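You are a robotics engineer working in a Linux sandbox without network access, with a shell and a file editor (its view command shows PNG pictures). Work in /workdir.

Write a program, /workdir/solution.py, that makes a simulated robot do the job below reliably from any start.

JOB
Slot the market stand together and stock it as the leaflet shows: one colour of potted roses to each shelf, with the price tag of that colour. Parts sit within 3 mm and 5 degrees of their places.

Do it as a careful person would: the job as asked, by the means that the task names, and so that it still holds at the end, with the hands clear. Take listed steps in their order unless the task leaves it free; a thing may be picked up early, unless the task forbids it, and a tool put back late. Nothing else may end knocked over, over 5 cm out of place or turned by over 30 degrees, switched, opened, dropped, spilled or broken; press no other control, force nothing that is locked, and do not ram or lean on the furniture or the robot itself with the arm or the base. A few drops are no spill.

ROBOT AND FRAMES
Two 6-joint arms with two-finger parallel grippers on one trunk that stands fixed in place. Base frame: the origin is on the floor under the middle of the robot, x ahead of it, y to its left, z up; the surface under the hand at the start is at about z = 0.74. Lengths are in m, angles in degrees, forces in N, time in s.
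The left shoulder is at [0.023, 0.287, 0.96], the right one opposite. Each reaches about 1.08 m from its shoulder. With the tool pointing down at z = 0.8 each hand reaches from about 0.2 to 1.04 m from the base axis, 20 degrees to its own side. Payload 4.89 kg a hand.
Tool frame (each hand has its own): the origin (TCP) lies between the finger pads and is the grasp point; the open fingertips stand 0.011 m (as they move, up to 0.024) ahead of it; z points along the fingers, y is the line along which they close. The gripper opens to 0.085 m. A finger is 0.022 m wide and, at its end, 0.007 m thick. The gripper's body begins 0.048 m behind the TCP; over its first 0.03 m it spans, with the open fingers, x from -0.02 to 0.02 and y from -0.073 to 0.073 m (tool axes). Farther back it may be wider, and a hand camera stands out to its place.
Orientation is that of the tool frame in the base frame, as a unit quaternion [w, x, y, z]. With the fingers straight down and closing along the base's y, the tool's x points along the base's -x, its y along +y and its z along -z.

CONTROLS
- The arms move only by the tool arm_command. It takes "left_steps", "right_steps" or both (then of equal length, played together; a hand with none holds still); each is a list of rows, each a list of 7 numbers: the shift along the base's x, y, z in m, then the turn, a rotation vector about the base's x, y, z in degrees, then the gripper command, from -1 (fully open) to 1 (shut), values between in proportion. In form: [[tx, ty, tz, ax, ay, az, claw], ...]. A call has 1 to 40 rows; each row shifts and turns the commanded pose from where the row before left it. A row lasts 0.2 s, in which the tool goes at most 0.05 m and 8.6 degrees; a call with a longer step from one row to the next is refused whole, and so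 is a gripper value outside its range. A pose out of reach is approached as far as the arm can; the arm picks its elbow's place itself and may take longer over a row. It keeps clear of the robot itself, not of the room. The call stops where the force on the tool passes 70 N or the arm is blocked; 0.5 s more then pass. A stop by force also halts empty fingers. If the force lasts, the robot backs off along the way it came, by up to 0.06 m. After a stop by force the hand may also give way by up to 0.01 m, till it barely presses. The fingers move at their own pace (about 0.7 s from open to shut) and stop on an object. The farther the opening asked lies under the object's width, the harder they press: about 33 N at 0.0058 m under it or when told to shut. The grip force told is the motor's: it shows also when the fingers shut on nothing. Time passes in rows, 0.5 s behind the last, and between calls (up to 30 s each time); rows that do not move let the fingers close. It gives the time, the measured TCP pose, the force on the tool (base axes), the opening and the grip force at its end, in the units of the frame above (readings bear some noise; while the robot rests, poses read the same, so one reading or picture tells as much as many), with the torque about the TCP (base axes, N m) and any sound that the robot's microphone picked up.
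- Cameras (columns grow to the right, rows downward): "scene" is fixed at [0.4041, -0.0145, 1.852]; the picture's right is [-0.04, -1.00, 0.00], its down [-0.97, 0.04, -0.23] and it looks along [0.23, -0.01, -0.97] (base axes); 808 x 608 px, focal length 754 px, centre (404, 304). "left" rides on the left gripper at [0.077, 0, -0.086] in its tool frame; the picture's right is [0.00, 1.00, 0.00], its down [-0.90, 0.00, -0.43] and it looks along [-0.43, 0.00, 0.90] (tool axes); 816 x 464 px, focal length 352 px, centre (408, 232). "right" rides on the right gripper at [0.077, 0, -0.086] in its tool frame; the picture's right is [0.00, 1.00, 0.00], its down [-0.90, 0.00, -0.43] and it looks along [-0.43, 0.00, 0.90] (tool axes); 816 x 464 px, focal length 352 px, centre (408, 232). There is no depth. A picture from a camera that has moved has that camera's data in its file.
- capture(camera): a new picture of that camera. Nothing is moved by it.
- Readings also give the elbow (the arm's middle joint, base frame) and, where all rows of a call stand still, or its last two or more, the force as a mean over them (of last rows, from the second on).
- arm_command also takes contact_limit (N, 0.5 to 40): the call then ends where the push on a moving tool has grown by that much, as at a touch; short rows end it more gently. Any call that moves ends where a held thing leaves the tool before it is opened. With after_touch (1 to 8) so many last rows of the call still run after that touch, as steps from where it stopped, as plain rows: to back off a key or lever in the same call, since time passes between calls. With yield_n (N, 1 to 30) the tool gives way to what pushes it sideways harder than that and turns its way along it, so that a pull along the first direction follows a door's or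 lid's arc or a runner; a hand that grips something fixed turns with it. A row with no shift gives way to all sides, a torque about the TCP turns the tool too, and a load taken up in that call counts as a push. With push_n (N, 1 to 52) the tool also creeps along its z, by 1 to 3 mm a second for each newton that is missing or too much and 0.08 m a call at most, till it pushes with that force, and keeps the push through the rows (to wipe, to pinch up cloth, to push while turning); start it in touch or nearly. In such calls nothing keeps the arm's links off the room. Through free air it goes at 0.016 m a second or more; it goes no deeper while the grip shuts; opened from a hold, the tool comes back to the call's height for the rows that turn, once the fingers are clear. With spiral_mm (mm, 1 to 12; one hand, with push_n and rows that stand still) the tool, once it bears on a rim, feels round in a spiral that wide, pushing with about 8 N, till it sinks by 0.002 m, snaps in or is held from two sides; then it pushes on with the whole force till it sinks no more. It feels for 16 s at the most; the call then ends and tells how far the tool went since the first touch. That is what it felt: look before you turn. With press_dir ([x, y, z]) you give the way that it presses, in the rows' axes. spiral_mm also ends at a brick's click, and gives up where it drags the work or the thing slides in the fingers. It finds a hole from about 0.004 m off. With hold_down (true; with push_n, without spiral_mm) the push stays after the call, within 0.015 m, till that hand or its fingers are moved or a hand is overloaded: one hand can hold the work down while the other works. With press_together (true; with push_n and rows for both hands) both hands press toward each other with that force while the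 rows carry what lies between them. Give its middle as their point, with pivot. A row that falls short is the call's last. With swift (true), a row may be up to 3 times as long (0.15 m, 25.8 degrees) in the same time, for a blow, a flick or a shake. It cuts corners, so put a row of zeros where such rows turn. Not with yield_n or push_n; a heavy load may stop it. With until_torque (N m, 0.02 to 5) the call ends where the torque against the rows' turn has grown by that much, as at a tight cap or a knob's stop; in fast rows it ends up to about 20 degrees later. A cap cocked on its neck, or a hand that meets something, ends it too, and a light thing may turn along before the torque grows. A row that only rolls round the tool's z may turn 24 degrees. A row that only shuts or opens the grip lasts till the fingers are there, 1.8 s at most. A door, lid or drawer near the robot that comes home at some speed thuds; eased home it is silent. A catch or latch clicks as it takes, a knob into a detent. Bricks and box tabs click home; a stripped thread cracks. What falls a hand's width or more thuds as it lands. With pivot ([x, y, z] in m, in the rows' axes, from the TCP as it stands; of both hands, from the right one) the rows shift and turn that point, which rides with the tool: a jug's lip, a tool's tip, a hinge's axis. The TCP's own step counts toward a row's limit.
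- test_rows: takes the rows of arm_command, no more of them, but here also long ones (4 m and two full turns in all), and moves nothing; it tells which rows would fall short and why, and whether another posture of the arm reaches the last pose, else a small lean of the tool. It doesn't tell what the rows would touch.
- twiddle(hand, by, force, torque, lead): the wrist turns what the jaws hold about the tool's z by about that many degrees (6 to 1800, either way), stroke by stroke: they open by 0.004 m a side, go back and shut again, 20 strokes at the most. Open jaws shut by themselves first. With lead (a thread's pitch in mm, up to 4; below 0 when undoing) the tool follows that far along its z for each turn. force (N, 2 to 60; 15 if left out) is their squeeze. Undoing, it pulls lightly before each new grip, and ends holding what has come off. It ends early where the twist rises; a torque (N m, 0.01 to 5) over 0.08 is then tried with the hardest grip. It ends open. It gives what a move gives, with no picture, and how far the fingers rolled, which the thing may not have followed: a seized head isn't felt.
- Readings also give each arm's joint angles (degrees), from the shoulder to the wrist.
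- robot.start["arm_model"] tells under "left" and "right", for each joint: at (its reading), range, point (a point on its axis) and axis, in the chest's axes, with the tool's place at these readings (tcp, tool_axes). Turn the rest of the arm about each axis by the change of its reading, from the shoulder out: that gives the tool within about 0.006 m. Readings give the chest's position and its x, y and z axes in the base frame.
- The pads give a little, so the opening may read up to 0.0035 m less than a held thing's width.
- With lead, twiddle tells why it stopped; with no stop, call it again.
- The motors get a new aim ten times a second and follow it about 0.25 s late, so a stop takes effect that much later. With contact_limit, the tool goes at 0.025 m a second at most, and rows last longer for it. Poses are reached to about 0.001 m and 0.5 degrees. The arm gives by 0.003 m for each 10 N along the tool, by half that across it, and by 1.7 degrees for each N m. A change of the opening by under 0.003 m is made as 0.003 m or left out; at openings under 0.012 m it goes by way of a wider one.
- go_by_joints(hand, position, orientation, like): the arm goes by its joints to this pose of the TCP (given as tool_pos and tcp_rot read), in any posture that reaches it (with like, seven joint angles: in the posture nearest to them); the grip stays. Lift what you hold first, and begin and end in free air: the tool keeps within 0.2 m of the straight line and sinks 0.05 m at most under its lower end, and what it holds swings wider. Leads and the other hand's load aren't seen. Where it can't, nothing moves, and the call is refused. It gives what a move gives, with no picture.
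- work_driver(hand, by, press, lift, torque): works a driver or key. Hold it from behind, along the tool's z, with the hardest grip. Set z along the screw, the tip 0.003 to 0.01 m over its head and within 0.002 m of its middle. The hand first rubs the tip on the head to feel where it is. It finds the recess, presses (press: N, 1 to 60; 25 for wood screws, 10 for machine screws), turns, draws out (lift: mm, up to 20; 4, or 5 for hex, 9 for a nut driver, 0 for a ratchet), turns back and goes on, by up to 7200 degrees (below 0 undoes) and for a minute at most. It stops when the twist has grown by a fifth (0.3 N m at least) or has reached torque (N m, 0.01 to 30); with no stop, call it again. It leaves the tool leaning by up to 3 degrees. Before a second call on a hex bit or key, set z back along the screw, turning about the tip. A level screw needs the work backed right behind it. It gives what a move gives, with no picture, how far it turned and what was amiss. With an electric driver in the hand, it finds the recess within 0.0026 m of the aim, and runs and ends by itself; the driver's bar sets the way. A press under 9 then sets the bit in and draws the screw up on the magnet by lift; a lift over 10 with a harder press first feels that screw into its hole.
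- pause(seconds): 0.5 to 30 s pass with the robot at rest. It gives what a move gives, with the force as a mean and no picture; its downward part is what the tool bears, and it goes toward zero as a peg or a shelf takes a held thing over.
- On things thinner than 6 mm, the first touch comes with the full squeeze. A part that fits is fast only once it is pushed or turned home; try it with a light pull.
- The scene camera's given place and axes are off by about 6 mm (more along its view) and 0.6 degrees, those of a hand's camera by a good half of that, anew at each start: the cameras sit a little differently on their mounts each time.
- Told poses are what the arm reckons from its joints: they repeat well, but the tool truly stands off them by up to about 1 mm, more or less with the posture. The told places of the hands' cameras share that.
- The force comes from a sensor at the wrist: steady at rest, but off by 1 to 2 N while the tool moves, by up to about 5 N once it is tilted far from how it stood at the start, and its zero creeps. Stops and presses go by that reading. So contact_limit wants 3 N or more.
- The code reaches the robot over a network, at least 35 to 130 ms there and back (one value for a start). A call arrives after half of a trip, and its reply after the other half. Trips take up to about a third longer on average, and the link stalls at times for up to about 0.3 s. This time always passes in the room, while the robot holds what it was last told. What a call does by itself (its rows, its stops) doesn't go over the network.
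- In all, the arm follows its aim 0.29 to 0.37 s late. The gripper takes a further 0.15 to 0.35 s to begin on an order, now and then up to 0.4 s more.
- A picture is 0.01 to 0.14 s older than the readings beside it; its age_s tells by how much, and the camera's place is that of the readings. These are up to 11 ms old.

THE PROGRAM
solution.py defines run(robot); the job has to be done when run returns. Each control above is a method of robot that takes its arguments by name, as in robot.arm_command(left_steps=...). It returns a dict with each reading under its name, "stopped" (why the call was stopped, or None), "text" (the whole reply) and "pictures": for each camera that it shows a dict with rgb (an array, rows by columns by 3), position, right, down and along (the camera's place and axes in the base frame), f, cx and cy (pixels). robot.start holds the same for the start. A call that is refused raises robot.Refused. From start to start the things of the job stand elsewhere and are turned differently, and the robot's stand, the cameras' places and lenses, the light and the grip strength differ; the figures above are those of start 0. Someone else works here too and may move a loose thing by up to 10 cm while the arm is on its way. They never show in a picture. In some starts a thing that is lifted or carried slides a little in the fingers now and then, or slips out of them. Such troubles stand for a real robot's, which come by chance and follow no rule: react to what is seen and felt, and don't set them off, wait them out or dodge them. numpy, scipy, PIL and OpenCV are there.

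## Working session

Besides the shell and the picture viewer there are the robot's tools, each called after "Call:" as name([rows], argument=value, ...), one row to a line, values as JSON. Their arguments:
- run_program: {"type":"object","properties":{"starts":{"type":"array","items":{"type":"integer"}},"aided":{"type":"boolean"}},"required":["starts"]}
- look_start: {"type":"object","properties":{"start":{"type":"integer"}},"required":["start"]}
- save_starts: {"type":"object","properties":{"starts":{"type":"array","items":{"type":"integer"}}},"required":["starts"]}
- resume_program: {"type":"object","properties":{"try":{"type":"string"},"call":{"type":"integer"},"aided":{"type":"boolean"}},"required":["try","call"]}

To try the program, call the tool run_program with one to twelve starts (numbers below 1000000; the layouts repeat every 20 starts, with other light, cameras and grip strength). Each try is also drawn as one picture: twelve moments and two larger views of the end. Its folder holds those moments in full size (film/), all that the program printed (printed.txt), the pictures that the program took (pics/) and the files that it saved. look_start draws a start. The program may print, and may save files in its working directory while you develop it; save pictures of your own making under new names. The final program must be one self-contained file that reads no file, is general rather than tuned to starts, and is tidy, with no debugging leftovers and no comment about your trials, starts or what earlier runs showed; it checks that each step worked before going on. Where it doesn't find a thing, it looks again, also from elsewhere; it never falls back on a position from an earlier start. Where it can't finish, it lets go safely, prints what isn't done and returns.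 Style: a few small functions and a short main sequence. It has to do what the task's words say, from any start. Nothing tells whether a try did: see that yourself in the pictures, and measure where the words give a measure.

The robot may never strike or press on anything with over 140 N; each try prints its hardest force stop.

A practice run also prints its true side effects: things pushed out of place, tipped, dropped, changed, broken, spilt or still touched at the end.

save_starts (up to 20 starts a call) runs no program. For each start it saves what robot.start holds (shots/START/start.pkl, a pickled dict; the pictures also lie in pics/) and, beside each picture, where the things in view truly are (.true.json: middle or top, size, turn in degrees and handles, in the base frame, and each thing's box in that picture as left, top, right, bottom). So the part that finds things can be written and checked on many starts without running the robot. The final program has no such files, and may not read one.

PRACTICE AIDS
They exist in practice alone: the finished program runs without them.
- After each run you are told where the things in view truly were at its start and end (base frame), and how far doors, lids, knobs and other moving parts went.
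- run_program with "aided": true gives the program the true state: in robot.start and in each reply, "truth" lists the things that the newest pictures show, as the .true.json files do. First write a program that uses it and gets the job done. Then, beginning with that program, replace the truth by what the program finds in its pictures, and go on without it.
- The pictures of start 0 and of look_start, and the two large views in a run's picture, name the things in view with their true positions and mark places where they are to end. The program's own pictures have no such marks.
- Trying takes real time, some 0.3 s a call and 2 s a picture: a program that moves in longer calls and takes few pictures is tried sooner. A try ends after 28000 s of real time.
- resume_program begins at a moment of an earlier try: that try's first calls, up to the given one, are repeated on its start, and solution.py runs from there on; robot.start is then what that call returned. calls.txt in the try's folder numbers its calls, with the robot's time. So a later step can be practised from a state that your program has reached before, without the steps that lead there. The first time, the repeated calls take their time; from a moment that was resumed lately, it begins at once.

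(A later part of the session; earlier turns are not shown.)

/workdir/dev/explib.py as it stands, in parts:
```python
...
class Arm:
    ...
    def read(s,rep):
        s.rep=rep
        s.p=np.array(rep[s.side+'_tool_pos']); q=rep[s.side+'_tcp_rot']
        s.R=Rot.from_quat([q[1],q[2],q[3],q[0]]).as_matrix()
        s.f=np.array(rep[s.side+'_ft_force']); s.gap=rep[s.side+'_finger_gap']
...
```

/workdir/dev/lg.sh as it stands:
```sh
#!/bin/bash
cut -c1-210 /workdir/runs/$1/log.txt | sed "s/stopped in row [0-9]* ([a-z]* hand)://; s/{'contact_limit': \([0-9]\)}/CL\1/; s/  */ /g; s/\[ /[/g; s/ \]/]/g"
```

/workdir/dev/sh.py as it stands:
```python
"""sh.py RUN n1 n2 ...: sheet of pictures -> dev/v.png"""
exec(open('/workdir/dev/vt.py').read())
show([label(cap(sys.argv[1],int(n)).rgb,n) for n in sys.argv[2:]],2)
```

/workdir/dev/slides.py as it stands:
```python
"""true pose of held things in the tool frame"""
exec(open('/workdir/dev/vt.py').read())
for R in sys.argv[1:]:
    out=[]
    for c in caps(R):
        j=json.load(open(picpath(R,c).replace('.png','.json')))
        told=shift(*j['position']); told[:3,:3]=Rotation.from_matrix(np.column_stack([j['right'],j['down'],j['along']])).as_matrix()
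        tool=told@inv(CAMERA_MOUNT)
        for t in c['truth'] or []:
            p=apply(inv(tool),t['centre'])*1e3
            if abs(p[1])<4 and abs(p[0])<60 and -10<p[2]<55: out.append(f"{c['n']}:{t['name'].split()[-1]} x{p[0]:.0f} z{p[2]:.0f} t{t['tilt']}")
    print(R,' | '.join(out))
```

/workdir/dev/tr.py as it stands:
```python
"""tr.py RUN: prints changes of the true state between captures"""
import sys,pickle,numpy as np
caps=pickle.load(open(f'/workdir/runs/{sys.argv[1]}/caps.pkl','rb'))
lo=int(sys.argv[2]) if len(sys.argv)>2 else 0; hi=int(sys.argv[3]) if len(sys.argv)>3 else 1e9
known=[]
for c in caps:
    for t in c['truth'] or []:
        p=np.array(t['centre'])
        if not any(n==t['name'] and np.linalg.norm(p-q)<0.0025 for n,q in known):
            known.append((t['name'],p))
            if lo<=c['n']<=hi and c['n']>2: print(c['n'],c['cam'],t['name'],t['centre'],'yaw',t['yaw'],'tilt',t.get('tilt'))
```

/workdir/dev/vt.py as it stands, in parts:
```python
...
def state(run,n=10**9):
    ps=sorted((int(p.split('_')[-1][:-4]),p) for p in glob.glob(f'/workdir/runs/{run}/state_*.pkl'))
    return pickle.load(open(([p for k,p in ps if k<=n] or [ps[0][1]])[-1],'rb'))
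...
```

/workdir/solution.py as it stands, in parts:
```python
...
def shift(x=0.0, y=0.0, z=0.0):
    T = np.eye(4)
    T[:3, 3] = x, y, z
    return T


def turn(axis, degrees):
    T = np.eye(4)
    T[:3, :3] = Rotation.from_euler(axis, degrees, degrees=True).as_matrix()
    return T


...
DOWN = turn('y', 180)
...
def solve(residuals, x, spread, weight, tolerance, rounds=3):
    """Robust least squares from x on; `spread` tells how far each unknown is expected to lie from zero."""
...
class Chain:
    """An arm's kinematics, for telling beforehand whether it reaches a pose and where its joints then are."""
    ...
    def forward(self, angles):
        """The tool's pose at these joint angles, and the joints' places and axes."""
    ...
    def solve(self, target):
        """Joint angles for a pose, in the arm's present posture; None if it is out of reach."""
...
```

View /workdir/dev/v.png

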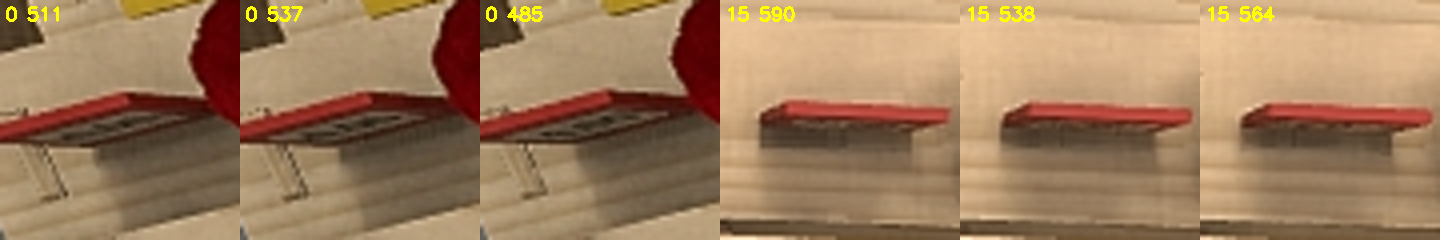

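```bash
cd /workdir; grep -l test_rows runs/*/solution.py; dev/lg.sh 014_start2 | awk '/^\[200 /,/^\[207 /' | cut -c1-330; grep -h "^\[20[3-5] " runs/014_start2/log.txt | cut -c1-600 | tail -3; python3 - <<'E'
exec(open('/workdir/dev/vt.py').read())
st=state('014_start2',190)
ch=Chain.__new__(Chain); ch.__dict__.update(st['hands'][1][4])
print(ch.limits.T, ch.home)
for p,tl in (((.765,.054,.999),0),((.765,.08,.98),5),((.776,.105,.91),0),((.776,.105,.91),10),((.756,.005,.963),0)):
    T=shift(*p)@turn('z',79.4)@turn('y',tl)@DOWN
    a=ch.solve(T); print(p,tl,a, np.linalg.norm(ch.forward(a)[1][3]-ch.forward(a)[1][1]))
print(ch.forward(a)[1])
E
```

```text
[200 340] r 1 [802.8 -113.6 804.3] F [-0.3 0.5 0.9] M [-0.05 -0.02 0.01] gap 36.0 
[202 344] capture right #34 gap 36.0
[202 344] fit held TAG 1 q=0.31 d [0.83 0.35 0.11 -0.09 -0.01 0.14] at [765.5 54.8 999.3 -100.6] 
[202 344] fit held TAG 1 q=0.46 d [2.84 -0.26 2.59 0.36 -9.95 -0.46] at [765.7 52.7 996.8 -100.] 
[202 344] fit stand 1 q=0.76 d [-0.13 -0.16 -0.21 0.01 -0.04 0.01] at [693.1 81.8 757.8 -10.6] 
[204 347] r 17 CL5 [769. 79.8 984.] F [-0.2 1.3 -0.3] M [-0.19 -0.02 0.] gap 36.0 
[204 347] insert err [-7.83 -28. 73.52 5.17 -1.42 0.28]
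[205 349] r 34 CL4 e [-7.3 -22.5 52.4 4.2 -1.2 0.4] F [-0.3 0.7 0.1] M [-0.08 -0.04 0.02] gap 36.0 
[206 350] r 1 e [-8.1 -21.6 51.4 3.8 -1.4 0.4] F [-0.1 0.5 -0.6] M [-0.07 -0.01 0.01] gap 36.0 
[207 351] r 1 e [-8.1 -21.7 51.6 3.8 -1.4 0.4] F [0.2 0.5 -0.6] M [-0.07 0.03 0.] gap 36.0 
[204 347]     r 17 {'contact_limit': 5} [769.   79.8 984. ] F [-0.2  1.3 -0.3] M [-0.19 -0.02  0.  ] gap 36.0 
[204 347]   insert err [ -7.83 -28.    73.52   5.17  -1.42   0.28]
[205 349]     r 34 {'contact_limit': 4} e [ -7.3 -22.5  52.4   4.2  -1.2   0.4] F [-0.3  0.7  0.1] M [-0.08 -0.04  0.02] gap 36.0 
[[-170.  -95.    2.  -66. -170. -175.]
 [ 170.  112.  164.  273.  170.  175.]] [  3.43  16.85  85.1  101.97  89.99   3.44]
(0.765, 0.054, 0.999) 0 [ 24.83  55.11  29.32  84.44  89.99 -54.56] 0.8012462827773238
(0.765, 0.08, 0.98) 5 [ 27.53  66.24   9.68  72.84  93.93 -51.76] 0.8245936935772306
(0.776, 0.105, 0.91) 0 [ 27.57  65.21  22.75  87.96  89.99 -51.83] 0.8116425174984657Traceback (most recent call last):
  File "<stdin>", line 7, in <module>
  File "/workdir/src/30_hand.py", line 30, in forward
    turns = Rotation.from_rotvec(self.axes * (angles - self.home)[:, None], degrees=True).as_matrix()
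                                              ~~~~~~~^~~~~~~~~~~
TypeError: unsupported operand type(s) for -: 'NoneType' and 'float'
```

```bash
cd /workdir; for s in 0 2 8 13 15; do dev/lg.sh 014_start$s | grep "fit held S" | sed 's/ at .*//; s/fit held //' | paste - - | cut -c1-170; done | awk '{print}' | head -40; for s in 0 2 8 13 15; do dev/lg.sh 014_start$s | awk '/===== purple rose/{exit} /=====/{printf "\n%s ", $4} /CL4 e/{printf "%s,%s,%s%s ", $7,$8,$9,($NF=="TOUCH"?"T":"")} /r 1 e |l 1 e /{printf "."}'; done | tr '\n' '|'
```

```text
[40 77] SIDE 1 q=0.78 d [-0.22 0.38 -0.04 0.14 0. -0.02]	[40 77] SIDE 1 q=0.79 d [-0.14 0.38 -0.15 0.18 -0.03 0.01]
[53 99] SIDE 1 q=0.82 d [-0.24 0.33 -0.03 0.11 -0. -0.]	[53 99] SIDE 1 q=0.82 d [-1.39 0.36 0.52 0.16 1.68 0.01]
[69 128] SHELF 1 q=0.81 d [-0.86 -0.02 0.35 0.04 -0.03 -0.19]	[69 128] SHELF 1 q=0.81 d [-0.88 0. 0.45 0.08 -0.08 -0.19]
[82 154] SHELF 1 q=0.86 d [-0.79 0.03 0.28 0.11 -0.04 0.04]	[82 154] SHELF 1 q=0.86 d [-0.8 0.06 0.36 0.21 -0.1 0.04]
[95 180] SHELF 1 q=0.84 d [-0.83 0.01 0.27 0.09 -0.03 0.15]	[95 180] SHELF 1 q=0.84 d [-0.86 0.04 0.36 0.18 -0.08 0.15]
[108 203] SIGN 1 q=0.98 d [0.07 0.02 0.01 -0.01 -0. 0.09]	[108 203] SIGN 1 q=0.98 d [0.04 0.03 0.51 -0.03 0.14 0.08]
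[40 77] SIDE 1 q=0.78 d [0.46 0.5 0.11 0.12 -0.02 -0.09]	[40 77] SIDE 1 q=0.76 d [-2.21 0.56 2.12 0.18 1.94 -0.05]
[60 107] SIDE 1 q=0.80 d [0.32 0.43 0.03 0.09 -0.02 -0.]	[60 107] SIDE 1 q=0.73 d [0.35 0.43 -0.03 0.1 -0.12 0.01]
[76 136] SHELF 1 q=0.71 d [1.02 0.35 -0.23 0.01 0.02 -0.17]	[76 136] SHELF 1 q=0.70 d [1.03 0.35 -0.3 0.02 0.06 -0.17]
[89 161] SHELF 1 q=0.72 d [1.07 0.35 -0.39 -0.02 0.09 0.18]	[89 161] SHELF 1 q=0.72 d [1.05 0.35 -0.54 -0.02 0.26 0.18]
[102 182] SHELF 1 q=0.77 d [0.96 0.35 -0.48 -0.06 -0.07 -0.16]	[102 182] SHELF 1 q=0.78 d [1.02 0.34 -0.59 -0.1 -0.17 -0.16]
[115 203] SIGN 1 q=1.00 d [1.06 0.39 -0.02 -0.01 0.01 -0.03]	[115 203] SIGN 1 q=1.00 d [0.78 0.39 -0.08 -0.03 0.99 -0.03]
[40 83] SIDE 1 q=0.74 d [0.09 -0.51 0.05 -0.05 -0.02 0.06]	[40 83] SIDE 1 q=0.79 d [0.1 -0.53 1.3 -0.07 -0.06 0.05]
[53 109] SIDE 1 q=0.81 d [0.53 -0.45 0.15 -0. -0.03 0.]	[53 109] SIDE 1 q=0.78 d [-3.92 -0.43 2.5 0.02 4.5 -0.]
[69 143] SHELF 1 q=0.76 d [0.91 -0.21 -0.1 0.08 0.07 0.16]	[69 143] SHELF 1 q=0.76 d [0.88 -0.18 -0.16 0.17 0.18 0.16]
[96 182] SHELF 1 q=0.80 d [0.71 -0.23 -0.04 0.04 -0.08 0.09]	[96 182] SHELF 1 q=0.79 d [0.77 -0.23 -0.03 0.08 -0.23 0.1]
[109 206] SHELF 1 q=0.83 d [0.96 -0.19 0.11 0.09 -0. -0.]	[109 206] SHELF 1 q=0.82 d [0.97 -0.15 0.13 0.19 -0.03 -0.01]
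[146 252] SIGN 1 q=0.89 d [0.05 -0.39 -0.03 0. 0.01 0.18]	[146 252] SIGN 1 q=0.97 d [0.91 -0.36 -1.92 -0.02 0.2 0.18]
[38 77] SIDE 1 q=0.86 d [0.03 -0.07 0. -0.05 -0. 0.01]	[38 77] SIDE 1 q=0.78 d [-2.94 0.09 3.01 -0. 3.21 -0.09]
[53 101] SIDE 1 q=0.74 d [0.17 -0.08 -0.02 -0.16 0.02 -0.07]	[53 101] SIDE 1 q=0.71 d [-0.88 -0.08 -0.51 -0.18 1.58 -0.16]
[67 130] SHELF 1 q=0.82 d [0.27 -0.19 0.13 0.05 -0.04 -0.05]	[67 130] SHELF 1 q=0.81 d [0.28 -0.18 0.17 0.08 -0.1 -0.05]
[85 162] SHELF 1 q=0.87 d [0.52 -0.19 0.34 0.03 -0.12 0.04]	[85 162] SHELF 1 q=0.87 d [0.55 -0.19 0.47 0.02 -0.35 0.06]
[100 192] SHELF 1 q=0.84 d [0.36 -0.18 0.4 0.04 -0.01 0.11]	[100 192] SHELF 1 q=0.83 d [0.35 -0.17 0.49 0.08 -0.05 0.11]
[119 222] SIGN 1 q=0.98 d [-0.19 -0.31 0.01 -0.12 -0.01 -0.08]	[119 222] SIGN 1 q=0.59 d [-5.1 -0.91 -10.41 -1.01 9.66 -0.53]
[66 195] SIDE 1 q=0.79 d [0.06 -0.21 -0. -0.03 -0.01 0.06]	[66 195] SIDE 1 q=0.79 d [0.35 -0.2 -0.32 -0.02 -0.2 0.07]
[79 217] SIDE 1 q=0.82 d [0.09 -0.22 0. -0.02 -0.01 0.07]	[79 217] SIDE 1 q=0.81 d [-0.5 -0.23 0.41 -0.04 1.1 0.09]
[101 256] SHELF 1 q=0.79 d [-0.97 0.02 0.59 0. 0.02 -0.03]	[101 256] SHELF 1 q=0.81 d [-1.01 0.03 0.75 -0.02 0.01 -0.02]
[126 294] SHELF 1 q=0.86 d [-0.91 0.04 0.22 -0.02 -0.02 0.07]	[126 294] SHELF 1 q=0.86 d [-0.93 0.03 0.3 -0.06 -0.07 0.07]
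[153 333] SHELF 1 q=0.82 d [-0.79 0.04 0.27 0.01 -0.01 -0.09]	[153 333] SHELF 1 q=0.82 d [-0.81 0.05 0.36 0. -0.04 -0.09]
[184 378] SIGN 1 q=0.98 d [-2.74 -0.06 -0.01 -0.04 -0.04 0.02]	[184 378] SIGN 1 q=1.00 d [-1.75 -0.09 -0.78 -0.01 -0.5 0.03]
|side [-0.,-0.1,0.3 |side [0.4,-0.1,10.T .[-0.2,0.,0.3T |shelf [0.6,-0.8,-0. |shelf [0.3,0.2,-0. |shelf [0.4,0.7,0.2 |sign [0.3,0.4,0.3 |side [-0.4,-0.2,10.3T ......[-0.2,-0.4,0.1 |side [0.1,0.3,10.T .[-0.4,0.2,0.1 |shelf [0.3,-0.4,0.4 |shelf [-0.3,-0.,0.2 |shelf [-0.2,-0.1,0.1 |sign [0.1,-0.,-0.1 |side [0.6,0.3,-0.1 |side [0.6,0.2,9.7T .[0.4,-0.1,-0.T |shelf [0.4,-0.2,3.3 .............[-1.3,-0.1,-0.5 |shelf [0.,-0.5,0. |shelf [0.9,0.4,7.5 .......................[-4.5,0.3,-1.2 |sign [-0.3,0.5,0. |side [0.2,0.3,10.2T .[0.5,-0.,0.3T |side [-0.1,-0.3,0.3 |shelf [-0.4,-0.8,7.3 ....[-0.7,1.4,-0.2 |shelf [0.7,0.4,7.3 .[-0.2,-0.1,0.1 |shelf [0.2,0.1,7. .....[-0.6,0.5,0.3 |sign [-0.3,-0.1,9.5T ............[-0.8,1.3,-0.3 |side [0.5,0.2,-0.3T |side [0.1,0.2,0.T |shelf [-0.4,-1.,8. ...........[0.5,2.3,-0. |shelf [-0.,-0.3,7.4 ...........[0.5,3.,3.6 .[-0.,1.5,-0.6 |shelf [0.2,-0.,7.2 .........[1.1,0.1,-0.1 |sign [0.2,0.5,0.3 
```

```bash
cd /workdir; ls; ls src dev runs; wc -l src/*.py
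```

```text
dev
pics
runs
shots
solution.py
src
start0
dev:
build.sh
explib.py
lg.sh
sh.py
sheet.py
sheet_scene_0.png
sheet_scene_1.png
sheet_scene_2.png
sheet_scene_3.png
slides.py
t1.py
t2.py
t3.py
t4.py
t5.py
t6.py
t7.py
t8.py
t9.py
tr.py
trace.py
util.py
v.png
v2.png
vt.py
x1.py
x2.py
x3.py
x4.py
x5.py
x6.py
xlib.py

runs:
002_start1
003_start0
004_start0
004_start1
004_start11
004_start13
004_start2
004_start4
005_start0
006_start0
007_start0
008_start0
009_start0
010_start0
011_start0
012_start0
013_start0
014_start0
014_start13
014_start15
014_start2
014_start3
014_start8

src:
10_geometry.py
20_vision.py
30_hand.py
40_kinds.py
50_room.py
60_steps.py
  213 src/10_geometry.py
  275 src/20_vision.py
  151 src/30_hand.py
  148 src/40_kinds.py
  148 src/50_room.py
  192 src/60_steps.py
 1127 total
```

```bash
cd /workdir; cat src/10_geometry.py src/20_vision.py
```

```text
import itertools

import cv2
import numpy as np
from scipy.spatial.transform import Rotation

MM = 0.001
TABLE = 0.74
TRAY = TABLE + 0.018


# ---------------------------------------------------------------- poses

def shift(x=0.0, y=0.0, z=0.0):
    T = np.eye(4)
    T[:3, 3] = x, y, z
    return T


def turn(axis, degrees):
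    T = np.eye(4)
    T[:3, :3] = Rotation.from_euler(axis, degrees, degrees=True).as_matrix()
    return T


def nudge(six):
    """The pose for a shift (m) and a rotation vector (degrees)."""
    T = shift(*six[:3])
    T[:3, :3] = Rotation.from_rotvec(six[3:], degrees=True).as_matrix()
    return T


def as_six(T):
    return np.r_[T[:3, 3], Rotation.from_matrix(T[:3, :3]).as_rotvec(degrees=True)]


def step_to(a, b):
    """The shift and the turn, in the base's axes, that take pose a to pose b."""
    return np.r_[b[:3, 3] - a[:3, 3], as_six(b @ inv(a))[3:]]


def stepped(T, step):
    return shift(*T[:3, 3]) @ nudge(step) @ shift(*-T[:3, 3]) @ T


def raised(T, height):
    return shift(z=height) @ T


def at_height(T, z):
    return raised(T, z - T[2, 3])


def apply(T, points):
    return np.asarray(points, float) @ T[:3, :3].T + T[:3, 3]


def heading(T):
    return np.degrees(np.arctan2(T[1, 0], T[0, 0]))


def apart(shape, a, b):
    """How far the farthest point of a shape moves from pose a to pose b."""
    return np.linalg.norm(apply(a, shape.points) - apply(b, shape.points), axis=1).max()


def unit(v):
    return v / np.maximum(np.linalg.norm(v, axis=-1, keepdims=True), 1e-12)


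inv = np.linalg.inv
DOWN = turn('y', 180)


# ---------------------------------------------------------------- shapes of the kit (mm)

def box(u0, u1, v0, v1):
    return [(u0, v0), (u1, v0), (u1, v1), (u0, v1)]


def slot(u, v, du, dv):
    return box(u - du / 2, u + du / 2, v - dv / 2, v + dv / 2)[::-1]


def disc(u, v, radius):
    return [(u + radius * np.cos(a), v + radius * np.sin(a)) for a in np.linspace(0, 2 * np.pi, 28, endpoint=False)]


def rounded(du, dv, radius):
    corners = [(1, 1), (-1, 1), (-1, -1), (1, -1)]
    return [(su * (du / 2 - radius) + radius * np.cos(a), sv * (dv / 2 - radius) + radius * np.sin(a))
            for k, (su, sv) in enumerate(corners) for a in np.linspace(k, k + 1, 5) * np.pi / 2]


class Plate:
    """A part cut from sheet: an outline and holes in the sheet's (u, v), between two depths w.

    `axes` names the part's axes that u, v and w run along. Cut edges are dark and faces are light;
    `pale` tells which stretches of the outline are light as well.
    """

    def __init__(self, rings, depths, axes='xyz', pale=lambda u, v: False, pitch=2.5):
        self.rings = [np.array(ring, float) * MM for ring in rings]
        self.depths = np.array(depths, float) * MM
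        self.basis = np.eye(3)[['xyz'.index(a) for a in axes]]
        self.starts = np.vstack(self.rings)
        self.ends = np.vstack([np.roll(ring, -1, 0) for ring in self.rings])
        rows = [row for ring in self.rings for row in self._edge_samples(ring, pale, pitch * MM)]
        vectors = np.array([row[:6] for row in rows]) @ self.basis
        self.points, self.tangents = vectors[:, 0], vectors[:, 1]
        self.normals, self.inwards = vectors[:, 2:4], vectors[:, 4:6]
        self.light = np.array([row[6] for row in rows])

    def _edge_samples(self, ring, pale, pitch):
        """Points on the edges, each with its tangent and the normal, inward way and tone of its two faces."""
        w = np.array([0.0, 0.0, 1.0])
        corners = np.c_[ring, np.zeros(len(ring))]
        for a, b, c in zip(corners, np.roll(corners, -1, 0), np.roll(corners, -2, 0)):
            t, t2, length = unit(b - a), unit(c - b), np.linalg.norm(b - a)
            out, tone = np.cross(t, w), pale(*(a + b)[:2] / 2 / MM)
            count = int(np.clip(length / pitch, 1, 8 + length / (4 * pitch)))
            for s, (depth, up) in itertools.product((np.arange(count) + 1) / (count + 1), zip(self.depths, (-1, 1))):
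                yield a + s * (b - a) + depth * w, t, up * w, out, -out, -up * w, (True, tone)
            if t @ t2 < 0.5:
                for s in (0.35, 0.5, 0.65):
                    depth = self.depths @ (s, 1 - s)
                    yield b + depth * w, w, out, np.cross(t2, w), -t, t2, (tone, pale(*(b + c)[:2] / 2 / MM))

    def hides(self, eye, points):
        """Which points the part hides from the eye; all in the part's frame."""
        eye, points = self.basis @ eye, points @ self.basis.T
        ray = points - eye
        reach = 1 - 0.6 * MM / np.linalg.norm(ray, axis=1)
        span = (self.depths - eye[2]) / np.where(np.abs(ray[:, 2:]) < 1e-9, 1e-9, ray[:, 2:])
        near, far = np.maximum(span.min(1), 0), np.minimum(span.max(1), reach)
        covered = np.zeros(len(points), bool)
        through = near < far
        p = (eye[:2] + ray[:, :2] * near[:, None])[through, None]
        d = (ray[:, :2] * (far - near)[:, None])[through, None]
        a, e = self.starts - p, self.ends - self.starts
        det = d[..., 0] * e[:, 1] - d[..., 1] * e[:, 0] + 1e-18
        along_ray = (a[..., 0] * e[:, 1] - a[..., 1] * e[:, 0]) / det
        along_edge = (a[..., 0] * d[..., 1] - a[..., 1] * d[..., 0]) / det
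        met = (along_edge >= 0) & (along_edge < 1) & (along_ray > 0)
        covered[through] = (met.sum(1) % 2 == 1) | (met & (along_ray < 1)).any(1)
        return covered


class Group:
    """Several parts, each with its pose, taken as one rigid shape."""

    def __init__(self, parts):
        self.parts = parts
        self.points = np.vstack([apply(T, shape.points) for shape, T in parts])
        self.tangents, self.normals, self.inwards = (
            np.vstack([getattr(shape, name) @ T[:3, :3].T for shape, T in parts])
            for name in ('tangents', 'normals', 'inwards'))
        self.light = np.vstack([shape.light for shape, _ in parts])

    def hides(self, eye, points):
        return hidden(self.parts, eye, points)


def hidden(things, eye, points):
    """Which points any of the things, each a shape with its pose, hides from the eye."""
    covered = np.zeros(len(points), bool)
    for shape, T in things:
        covered[~covered] = shape.hides(apply(inv(T), eye), apply(inv(T), points[~covered]))
    return covered


SIDE_X = 110
FOOT_SLOT_Y = (-50, 50)
STEP_Y, STEP_Z = (-62, -12, 38), (26, 62, 98)
POST_Y, POST_Z = 76, 170
HOLE_X, TAG_X = (-74, -21, 32), 78


def side_outline():
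    ring = [(-87, 0)]
    for y in FOOT_SLOT_Y:
        ring += [(y - 15, 0), (y - 15, -12), (y + 15, -12), (y + 15, 0)]
    ring += [(89, 0), (89, POST_Z), (POST_Y + 3.1, POST_Z), (POST_Y + 3.1, POST_Z - 14), (POST_Y - 3.1, POST_Z - 14),
             (POST_Y - 3.1, POST_Z), (63, POST_Z)]
    for y, z in zip(STEP_Y[::-1], STEP_Z[::-1]):
        ring += [(y + 25, z), (y + 10, z), (y + 10, z + 6.5), (y - 10, z + 6.5), (y - 10, z), (y - 25, z)]
    return ring


def sign_top(x):
    return 36 + 12 * np.sqrt(1 - (x / 126) ** 2)


def sign_outline():
    ring = [(-126, 0)]
    for x in (-SIDE_X, SIDE_X):
        ring += [(x - 3.2, 0), (x - 3.2, 10), (x + 3.2, 10), (x + 3.2, 0)]
    return ring + [(126, 0)] + [(x, sign_top(x)) for x in np.linspace(126, -126, 29)]


def on_side_tab(u, v):
    return v < -1 or any(abs(u - y) < 11 and v > z + 1 for y, z in zip(STEP_Y, STEP_Z))


FOOT = Plate([rounded(256, 196, 8)] + [slot(x, y, 6.2, 30.2) for x in (-SIDE_X, SIDE_X) for y in FOOT_SLOT_Y], (-18, 0))
SIDE = Plate([side_outline()], (-3, 3), 'yzx', on_side_tab)
SHELF = Plate([rounded(252, 45, 4), slot(-SIDE_X, 0, 6.5, 20.5), slot(SIDE_X, 0, 6.5, 20.5), slot(TAG_X, 0, 20.3, 3.3)]
              + [disc(x, 0, 13.9)[::-1] for x in HOLE_X], (0, 6))
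SIGN = Plate([sign_outline()], (-3, 3), 'xzy')
TAG = Plate([[(-18, 0), (-10, 0), (-10, -10), (10, -10), (10, 0), (18, 0), (18, 28), (-18, 28)]], (-1.5, 1.5), 'xzy',
            lambda u, v: True, pitch=1.5)
ROSE = Plate([disc(0, 0, 16)], (18, 47))
ROSE_HEAD = 38 * MM


# ---------------------------------------------------------------- the gripper's shape

CAMERA_MOUNT = shift(0.077, 0, -0.086) @ turn('y', -25.53) @ turn('z', 90)


def finger_reach(gap):
    """How far the fingertips stand ahead of the grasp point at this opening."""
    return np.sqrt(57.15 ** 2 - (gap / MM / 2 - 4.9) ** 2) * MM - 0.0328


def finger_boxes(gap):
    """Boxes round both fingers at this opening, in the tool's frame: (box, axis, low or high)."""
    tip, half = finger_reach(gap) / MM, gap / MM / 2
    one = np.array([[(-11, 11), (half, half + 7), (tip - 6, tip)],
                    [(-11, 11), (half, half + 13), (tip - 39, tip - 6)],
                    [(-15, 15), (half, half + 30), (tip - 59, tip - 39)],
                    [(-20, 20), (0.6 * half, min(half + 45, 73)), (-62, tip - 59)]])
    other = one.copy()
    other[:, 1] = -one[:, 1, ::-1]
    return np.vstack([one, other]) * MM


BODY_BOXES = np.array([[(-20, 20), (-73, 73), (-80, -48)], [(-42, 42), (-42, 42), (-190, -75)],
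                       [(-56, 97), (-24, 24), (-120, -78)]]) * MM


# ---------------------------------------------------------------- pictures

TINTS = {'red': lambda r, g, b: r - np.maximum(g, b),
         'yellow': lambda r, g, b: np.minimum(r, g) - b,
         'purple': lambda r, g, b: b - g}


class View:
    """A hand camera's picture. `lens` is that camera's mounting error, shared by all its pictures."""

    def __init__(self, picture, lens, gap):
        self.rgb = np.asarray(picture['rgb'], np.float32)
        self.told = shift(*picture['position'])
        axes = np.column_stack([picture['right'], picture['down'], picture['along']])
        self.told[:3, :3] = Rotation.from_matrix(axes).as_matrix()
        self.f, self.centre = picture['f'], np.array([picture['cx'], picture['cy']]) - 0.5
        self.lens, self.tool = lens, self.told @ inv(CAMERA_MOUNT)
        self.tones = {}
        self.free = np.zeros(self.rgb.shape[:2], np.uint8)
        self.free[2:-6, 2:-2] = 1
        for block in finger_boxes(gap) + (-0.7 * MM, 0.7 * MM):
            pixels = self.project(apply(self.tool, list(itertools.product(*block))))
            cv2.fillConvexPoly(self.free, cv2.convexHull(pixels.round().astype(np.int32)), 0)

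    @property
    def pose(self):
        return self.told @ nudge(self.lens)

    @property
    def eye(self):
        return self.pose[:3, 3]

    def tone(self, colour):
        """An image in which things of this colour are bright; about 0 to 1."""
        if colour not in self.tones:
            if colour in TINTS:
                rgb = cv2.GaussianBlur(self.rgb, (0, 0), 0.8)
                image = TINTS[colour](*rgb.transpose(2, 0, 1)) / (rgb.max(2) + 8)
            else:
                light = (self.rgb[..., 2 if colour == 'white' else 1:] / 255) ** 2.2
                image = cv2.GaussianBlur(light.mean(2), (0, 0), 0.7)
            self.tones[colour] = image
        return self.tones[colour]

    def project(self, points, pose=None):
        local = apply(inv(self.pose if pose is None else pose), points)
        return self.centre + self.f * local[..., :2] / np.maximum(local[..., 2:], 1e-3)

    def rays(self, pixels):
        flat = (np.asarray(pixels, float) - self.centre) / self.f
        return unit(np.concatenate([flat, np.ones_like(flat[..., :1])], -1) @ self.pose[:3, :3].T)

    def sample(self, colour, pixels):
        """The tone at these pixels; nan outside the picture and on the fingers."""
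        grid = np.clip(pixels, -9, 9999).astype(np.float32).reshape(len(pixels), -1, 2)
        values = cv2.remap(self.tone(colour), grid, None, cv2.INTER_LINEAR)
        values[cv2.remap(self.free, grid, None, cv2.INTER_NEAREST) == 0] = np.nan
        return values.reshape(pixels.shape[:-1])


def contrast(inside, outside, colour):
    return inside - outside if colour in TINTS else (inside - outside) / (inside + outside + 0.03)


# ---------------------------------------------------------------- fitting a shape's edges to pictures

def visible_edges(view, shape, T, colour, others):
    """The shape's edge points in sight, their normals in the picture and the sign of the contrast due there."""
    eye = apply(inv(T), view.eye)
    facing = np.einsum('nfk,nk->nf', shape.normals, unit(eye - shape.points)) > 0.02
    keep = facing.any(1) & ~(facing.all(1) & (shape.light[:, 0] == shape.light[:, 1]))
    keep[keep] = ~hidden([(shape, T), *others], view.eye, apply(T, shape.points[keep]))
    index = np.flatnonzero(keep)
    face = np.where(facing[index, 0], 0, 1)
    points = shape.points[index]
    pixels = view.project(apply(T, points))
    along = unit(view.project(apply(T, points + MM * shape.tangents[index])) - pixels)
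    inward = view.project(apply(T, points + MM * shape.inwards[index, face])) - pixels
    across = along[:, ::-1] * (1, -1)
    across *= np.where((across * inward).sum(1) < 0, -1, 1)[:, None]
    sign = np.where(shape.light[index, face], 1, -1)
    if colour not in TINTS:
        shaded = shape.normals[index, face] @ T[2, :3] < 0.7
        sign[shaded & (sign > 0) & ~facing[index].all(1)] = 0
    return points, pixels, across, sign


def match_edges(view, shape, T, colour, others, reach):
    """For each edge point in sight, the best edge within `reach` pixels across it, and that edge's strength."""
    points, pixels, across, sign = visible_edges(view, shape, T, colour, others)
    if not len(points):
        return points, pixels, across, np.zeros(0)
    steps = np.arange(-reach - 1, reach + 1.25, 0.5)
    lines = pixels[:, None, None] + steps[:, None, None] * across[:, None, None] \
        + np.array([-1.0, 0, 1])[:, None] * (across[:, ::-1] * (1, -1))[:, None, None]
    profile = view.sample(colour, lines).mean(2)
    seen = ~np.isnan(profile).any(1)
    points, pixels, across, sign, profile = (a[seen] for a in (points, pixels, across, sign, profile))
    slope = profile[:, 2:] - profile[:, :-2]
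    if colour not in TINTS:
        slope /= 2 * profile.mean(1, keepdims=True) + 0.03
    strength = np.where(sign[:, None] == 0, np.abs(slope), sign[:, None] * slope)
    steps = steps[1:-1]
    peak = (strength[:, 1:-1] >= strength[:, :-2]) & (strength[:, 1:-1] > strength[:, 2:])
    best = 1 + (peak * strength[:, 1:-1] * np.exp(-0.7 * (steps[1:-1] / reach) ** 2)).argmax(1)
    rows = np.arange(len(best))
    before, top, after = (strength[rows, best + k] for k in (-1, 0, 1))
    offset = steps[best] + 0.25 * np.clip((after - before) / np.maximum(2 * top - before - after, 1e-6), -1, 1)
    return points, pixels + offset[:, None] * across, across, np.where(peak[rows, best - 1], top, 0)


def solve(residuals, x, spread, weight, tolerance, rounds=3):
    """Robust least squares from x on; `spread` tells how far each unknown is expected to lie from zero."""
    x, free = x.copy(), np.flatnonzero(spread)
    for _ in range(rounds):
        r = residuals(x)
        J = np.column_stack([(residuals(x + 1e-4 * spread * np.eye(len(x))[k]) - r) / 1e-4 for k in free])
        w = weight / (1 + (r / tolerance) ** 2) ** 2
        step = np.linalg.solve(J.T @ (J * w[:, None]) + np.eye(len(free)), -J.T @ (w * r) - x[free] / spread[free])
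        x[free] += step * spread[free]
    return x


def fit(views, shape, guess, spread, colour='wood', others=(), reaches=(8, 5, 3, 2, 2), lens_spread=(0,) * 6):
    """Refine a shape's pose on its edges. Returns the pose and the share of its edges in sight that were found.

    `spread` gives the guess's doubt along and about the shape's own axes (mm, degrees). With `lens_spread`
    the camera's mounting error is refined as well.
    """
    spread = np.r_[spread, lens_spread] * np.tile([MM, MM, MM, 1, 1, 1], 2)
    x = np.r_[np.zeros(6), views[0].lens]
    for reach in reaches:
        found = [match_edges(view, shape, guess @ nudge(x[:6]), colour, others, reach) for view in views]
        strength = np.concatenate([f[3] for f in found])
        if len(strength) < 15:
            return guess, 0.0

        def residuals(x):
            T = guess @ nudge(x[:6])
            poses = [view.told @ nudge(x[6:]) if spread[6:].any() else view.pose for view in views]
            return np.concatenate([((view.project(apply(T, points), pose) - pixels) * across).sum(1)
                                   for view, pose, (points, pixels, across, _) in zip(views, poses, found)])

        x = solve(residuals, x, spread, np.clip(strength / 0.15, 0, 1) ** 2, 0.6 * reach)
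        views[0].lens[:] = x[6:]
    return guess @ nudge(x[:6]), float(np.mean((np.abs(residuals(x)) < 1.0) & (strength > 0.03)))


# ---------------------------------------------------------------- searching the table

def contrast_maps(views, colour, xs, ys, z, cell):
    """Over a level grid, the mean contrast across an edge for each of 16 ways that it may face."""
    grid = np.stack([*np.meshgrid(xs, ys, indexing='ij'), np.full((len(xs), len(ys)), z)], -1)
    total, count = np.zeros((2, 8) + grid.shape[:2], np.float32)
    for view in views:
        image = view.sample(colour, view.project(grid))
        for k in range(8):
            dx, dy = np.cos(k * np.pi / 8), np.sin(k * np.pi / 8)
            inside, outside = (cv2.warpAffine(image, np.array([[1, 0, -s * dy], [0, 1, -s * dx]]), image.shape[::-1])
                               for s in (1, -1))
            step = np.clip(contrast(inside, outside, colour) / 0.3, -1, 1)
            total[k] += np.nan_to_num(step)
            count[k] += ~np.isnan(step)
    mean = total / np.maximum(count, min(len(views), 2))
    return np.vstack([mean, -mean])


def search(views, shape, rest, area, colour='wood', count=6, cell=3 * MM):
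    """Likely poses, the best first, of a shape that rests as `rest` does with its origin over the area."""
    index, face = np.nonzero(shape.normals @ rest[2, :3] > 0.9)
    some = np.linspace(0, len(index) - 1, 100).astype(int)
    index, face = index[some], face[some]
    points = apply(rest, shape.points[index])
    lighter = shape.inwards[index, face] @ rest[:3, :3].T * np.where(shape.light[index, face], 1, -1)[:, None]
    radius = np.linalg.norm(points[:, :2], axis=1).max()
    pad = int(radius / cell) + 2
    xs, ys = (np.arange(low - pad * cell, high + pad * cell, cell) for low, high in area)
    levels, level = np.unique(np.round(points[:, 2] / 0.004), return_inverse=True)
    maps = [contrast_maps(views, colour, xs, ys, points[level == k, 2].mean(), cell) for k in range(len(levels))]
    n, m = len(xs) - 2 * pad, len(ys) - 2 * pad
    best, best_yaw = np.zeros((2, n, m), np.float32)
    for yaw in np.arange(0, 360, np.degrees(1.3 * cell / radius)):
        cells = pad + np.round(apply(turn('z', yaw), points)[:, :2] / cell).astype(int)
        ways = np.round((np.degrees(np.arctan2(lighter[:, 1], lighter[:, 0])) + yaw) / 22.5).astype(int) % 16
        score = np.zeros((n, m), np.float32)
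        for (i, j), k, way in zip(cells, level, ways):
            score += maps[k][way, i:i + n, j:j + m]
        best_yaw[score > best] = yaw
        best = np.maximum(best, score)
    poses = []
    for _ in range(count):
        i, j = np.unravel_index(best.argmax(), best.shape)
        poses.append(shift(xs[pad + i], ys[pad + j]) @ turn('z', best_yaw[i, j]) @ rest)
        cv2.circle(best, (int(j), int(i)), int(0.025 / cell), 0, -1)
    return poses


def patches(view, colour):
    """The patches of this colour that are wholly in sight: the ray to each, and its two half axes in radians."""
    mask = cv2.morphologyEx(((view.tone(colour) > 0.48) * view.free).astype(np.uint8), cv2.MORPH_CLOSE, np.ones((3, 3)))
    count, labels = cv2.connectedComponents(mask)
    rim = cv2.erode(view.free, np.ones((3, 3))) == 0
    found = []
    for k in set(range(1, count)) - set(labels[rim]):
        rays = view.rays(np.argwhere(labels == k)[:, ::-1])
        if len(rays) > 40:
            weights = (rays @ view.pose[:3, 2]) ** 3
            variances = np.linalg.eigvalsh(np.cov(rays.T, aweights=weights))
            found.append((unit(weights @ rays), 2 * np.sqrt(variances[:0:-1])))
    return found


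def meeting_point(eyes, rays):
    across = np.eye(3) - np.einsum('ni,nj->nij', rays, rays)
    return np.linalg.solve(across.sum(0), np.einsum('nij,nj->i', across, eyes))


def spots(views, colour, least, most):
    """Points over the table where several views see a patch whose half axes lie between these sizes (mm)."""
    sights = [(view.eye, *patch) for view in views for patch in patches(view, colour)]
    if len(sights) < 2:
        return []
    eyes, rays, sizes = map(np.array, zip(*sights))

    def witnesses(point):
        size = sizes * np.linalg.norm(point - eyes, axis=1, keepdims=True) / MM
        miss = np.linalg.norm(np.cross(point - eyes, rays), axis=1)
        return set(np.flatnonzero((miss < 3.5 * MM) & (size > least).all(1) & (size < most).all(1)))

    pairs = [list(pair) for pair in itertools.combinations(range(len(rays)), 2)]
    points = [meeting_point(eyes[pair], rays[pair]) for pair in pairs if rays[pair[0]] @ rays[pair[1]] < 0.99]
    groups = [witnesses(point) for point in points if TABLE - 0.005 < point[2] < TABLE + 0.2]
    found = []
    while groups and len(best := max(groups, key=len)) > 1:
        found.append(meeting_point(eyes[list(best)], rays[list(best)]))
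        groups = [group for group in groups if not group & best]
    return found


def table_end(view, side):
    """How far out to this side the view shows the table's wood."""
    xs, ys = np.arange(0.56, 0.9, 0.02), np.arange(-0.2, 1.0, 0.005)
    grid = np.stack(np.broadcast_arrays(xs, side * ys[:, None], TABLE), -1)
    tone = view.sample('yellow', view.project(grid))
    seen = (~np.isnan(tone)).sum(1) > 2
    profile = np.nanmedian(tone[seen], axis=1)
    return ys[seen][profile > 0.7 * np.percentile(profile, 85)].max()
```

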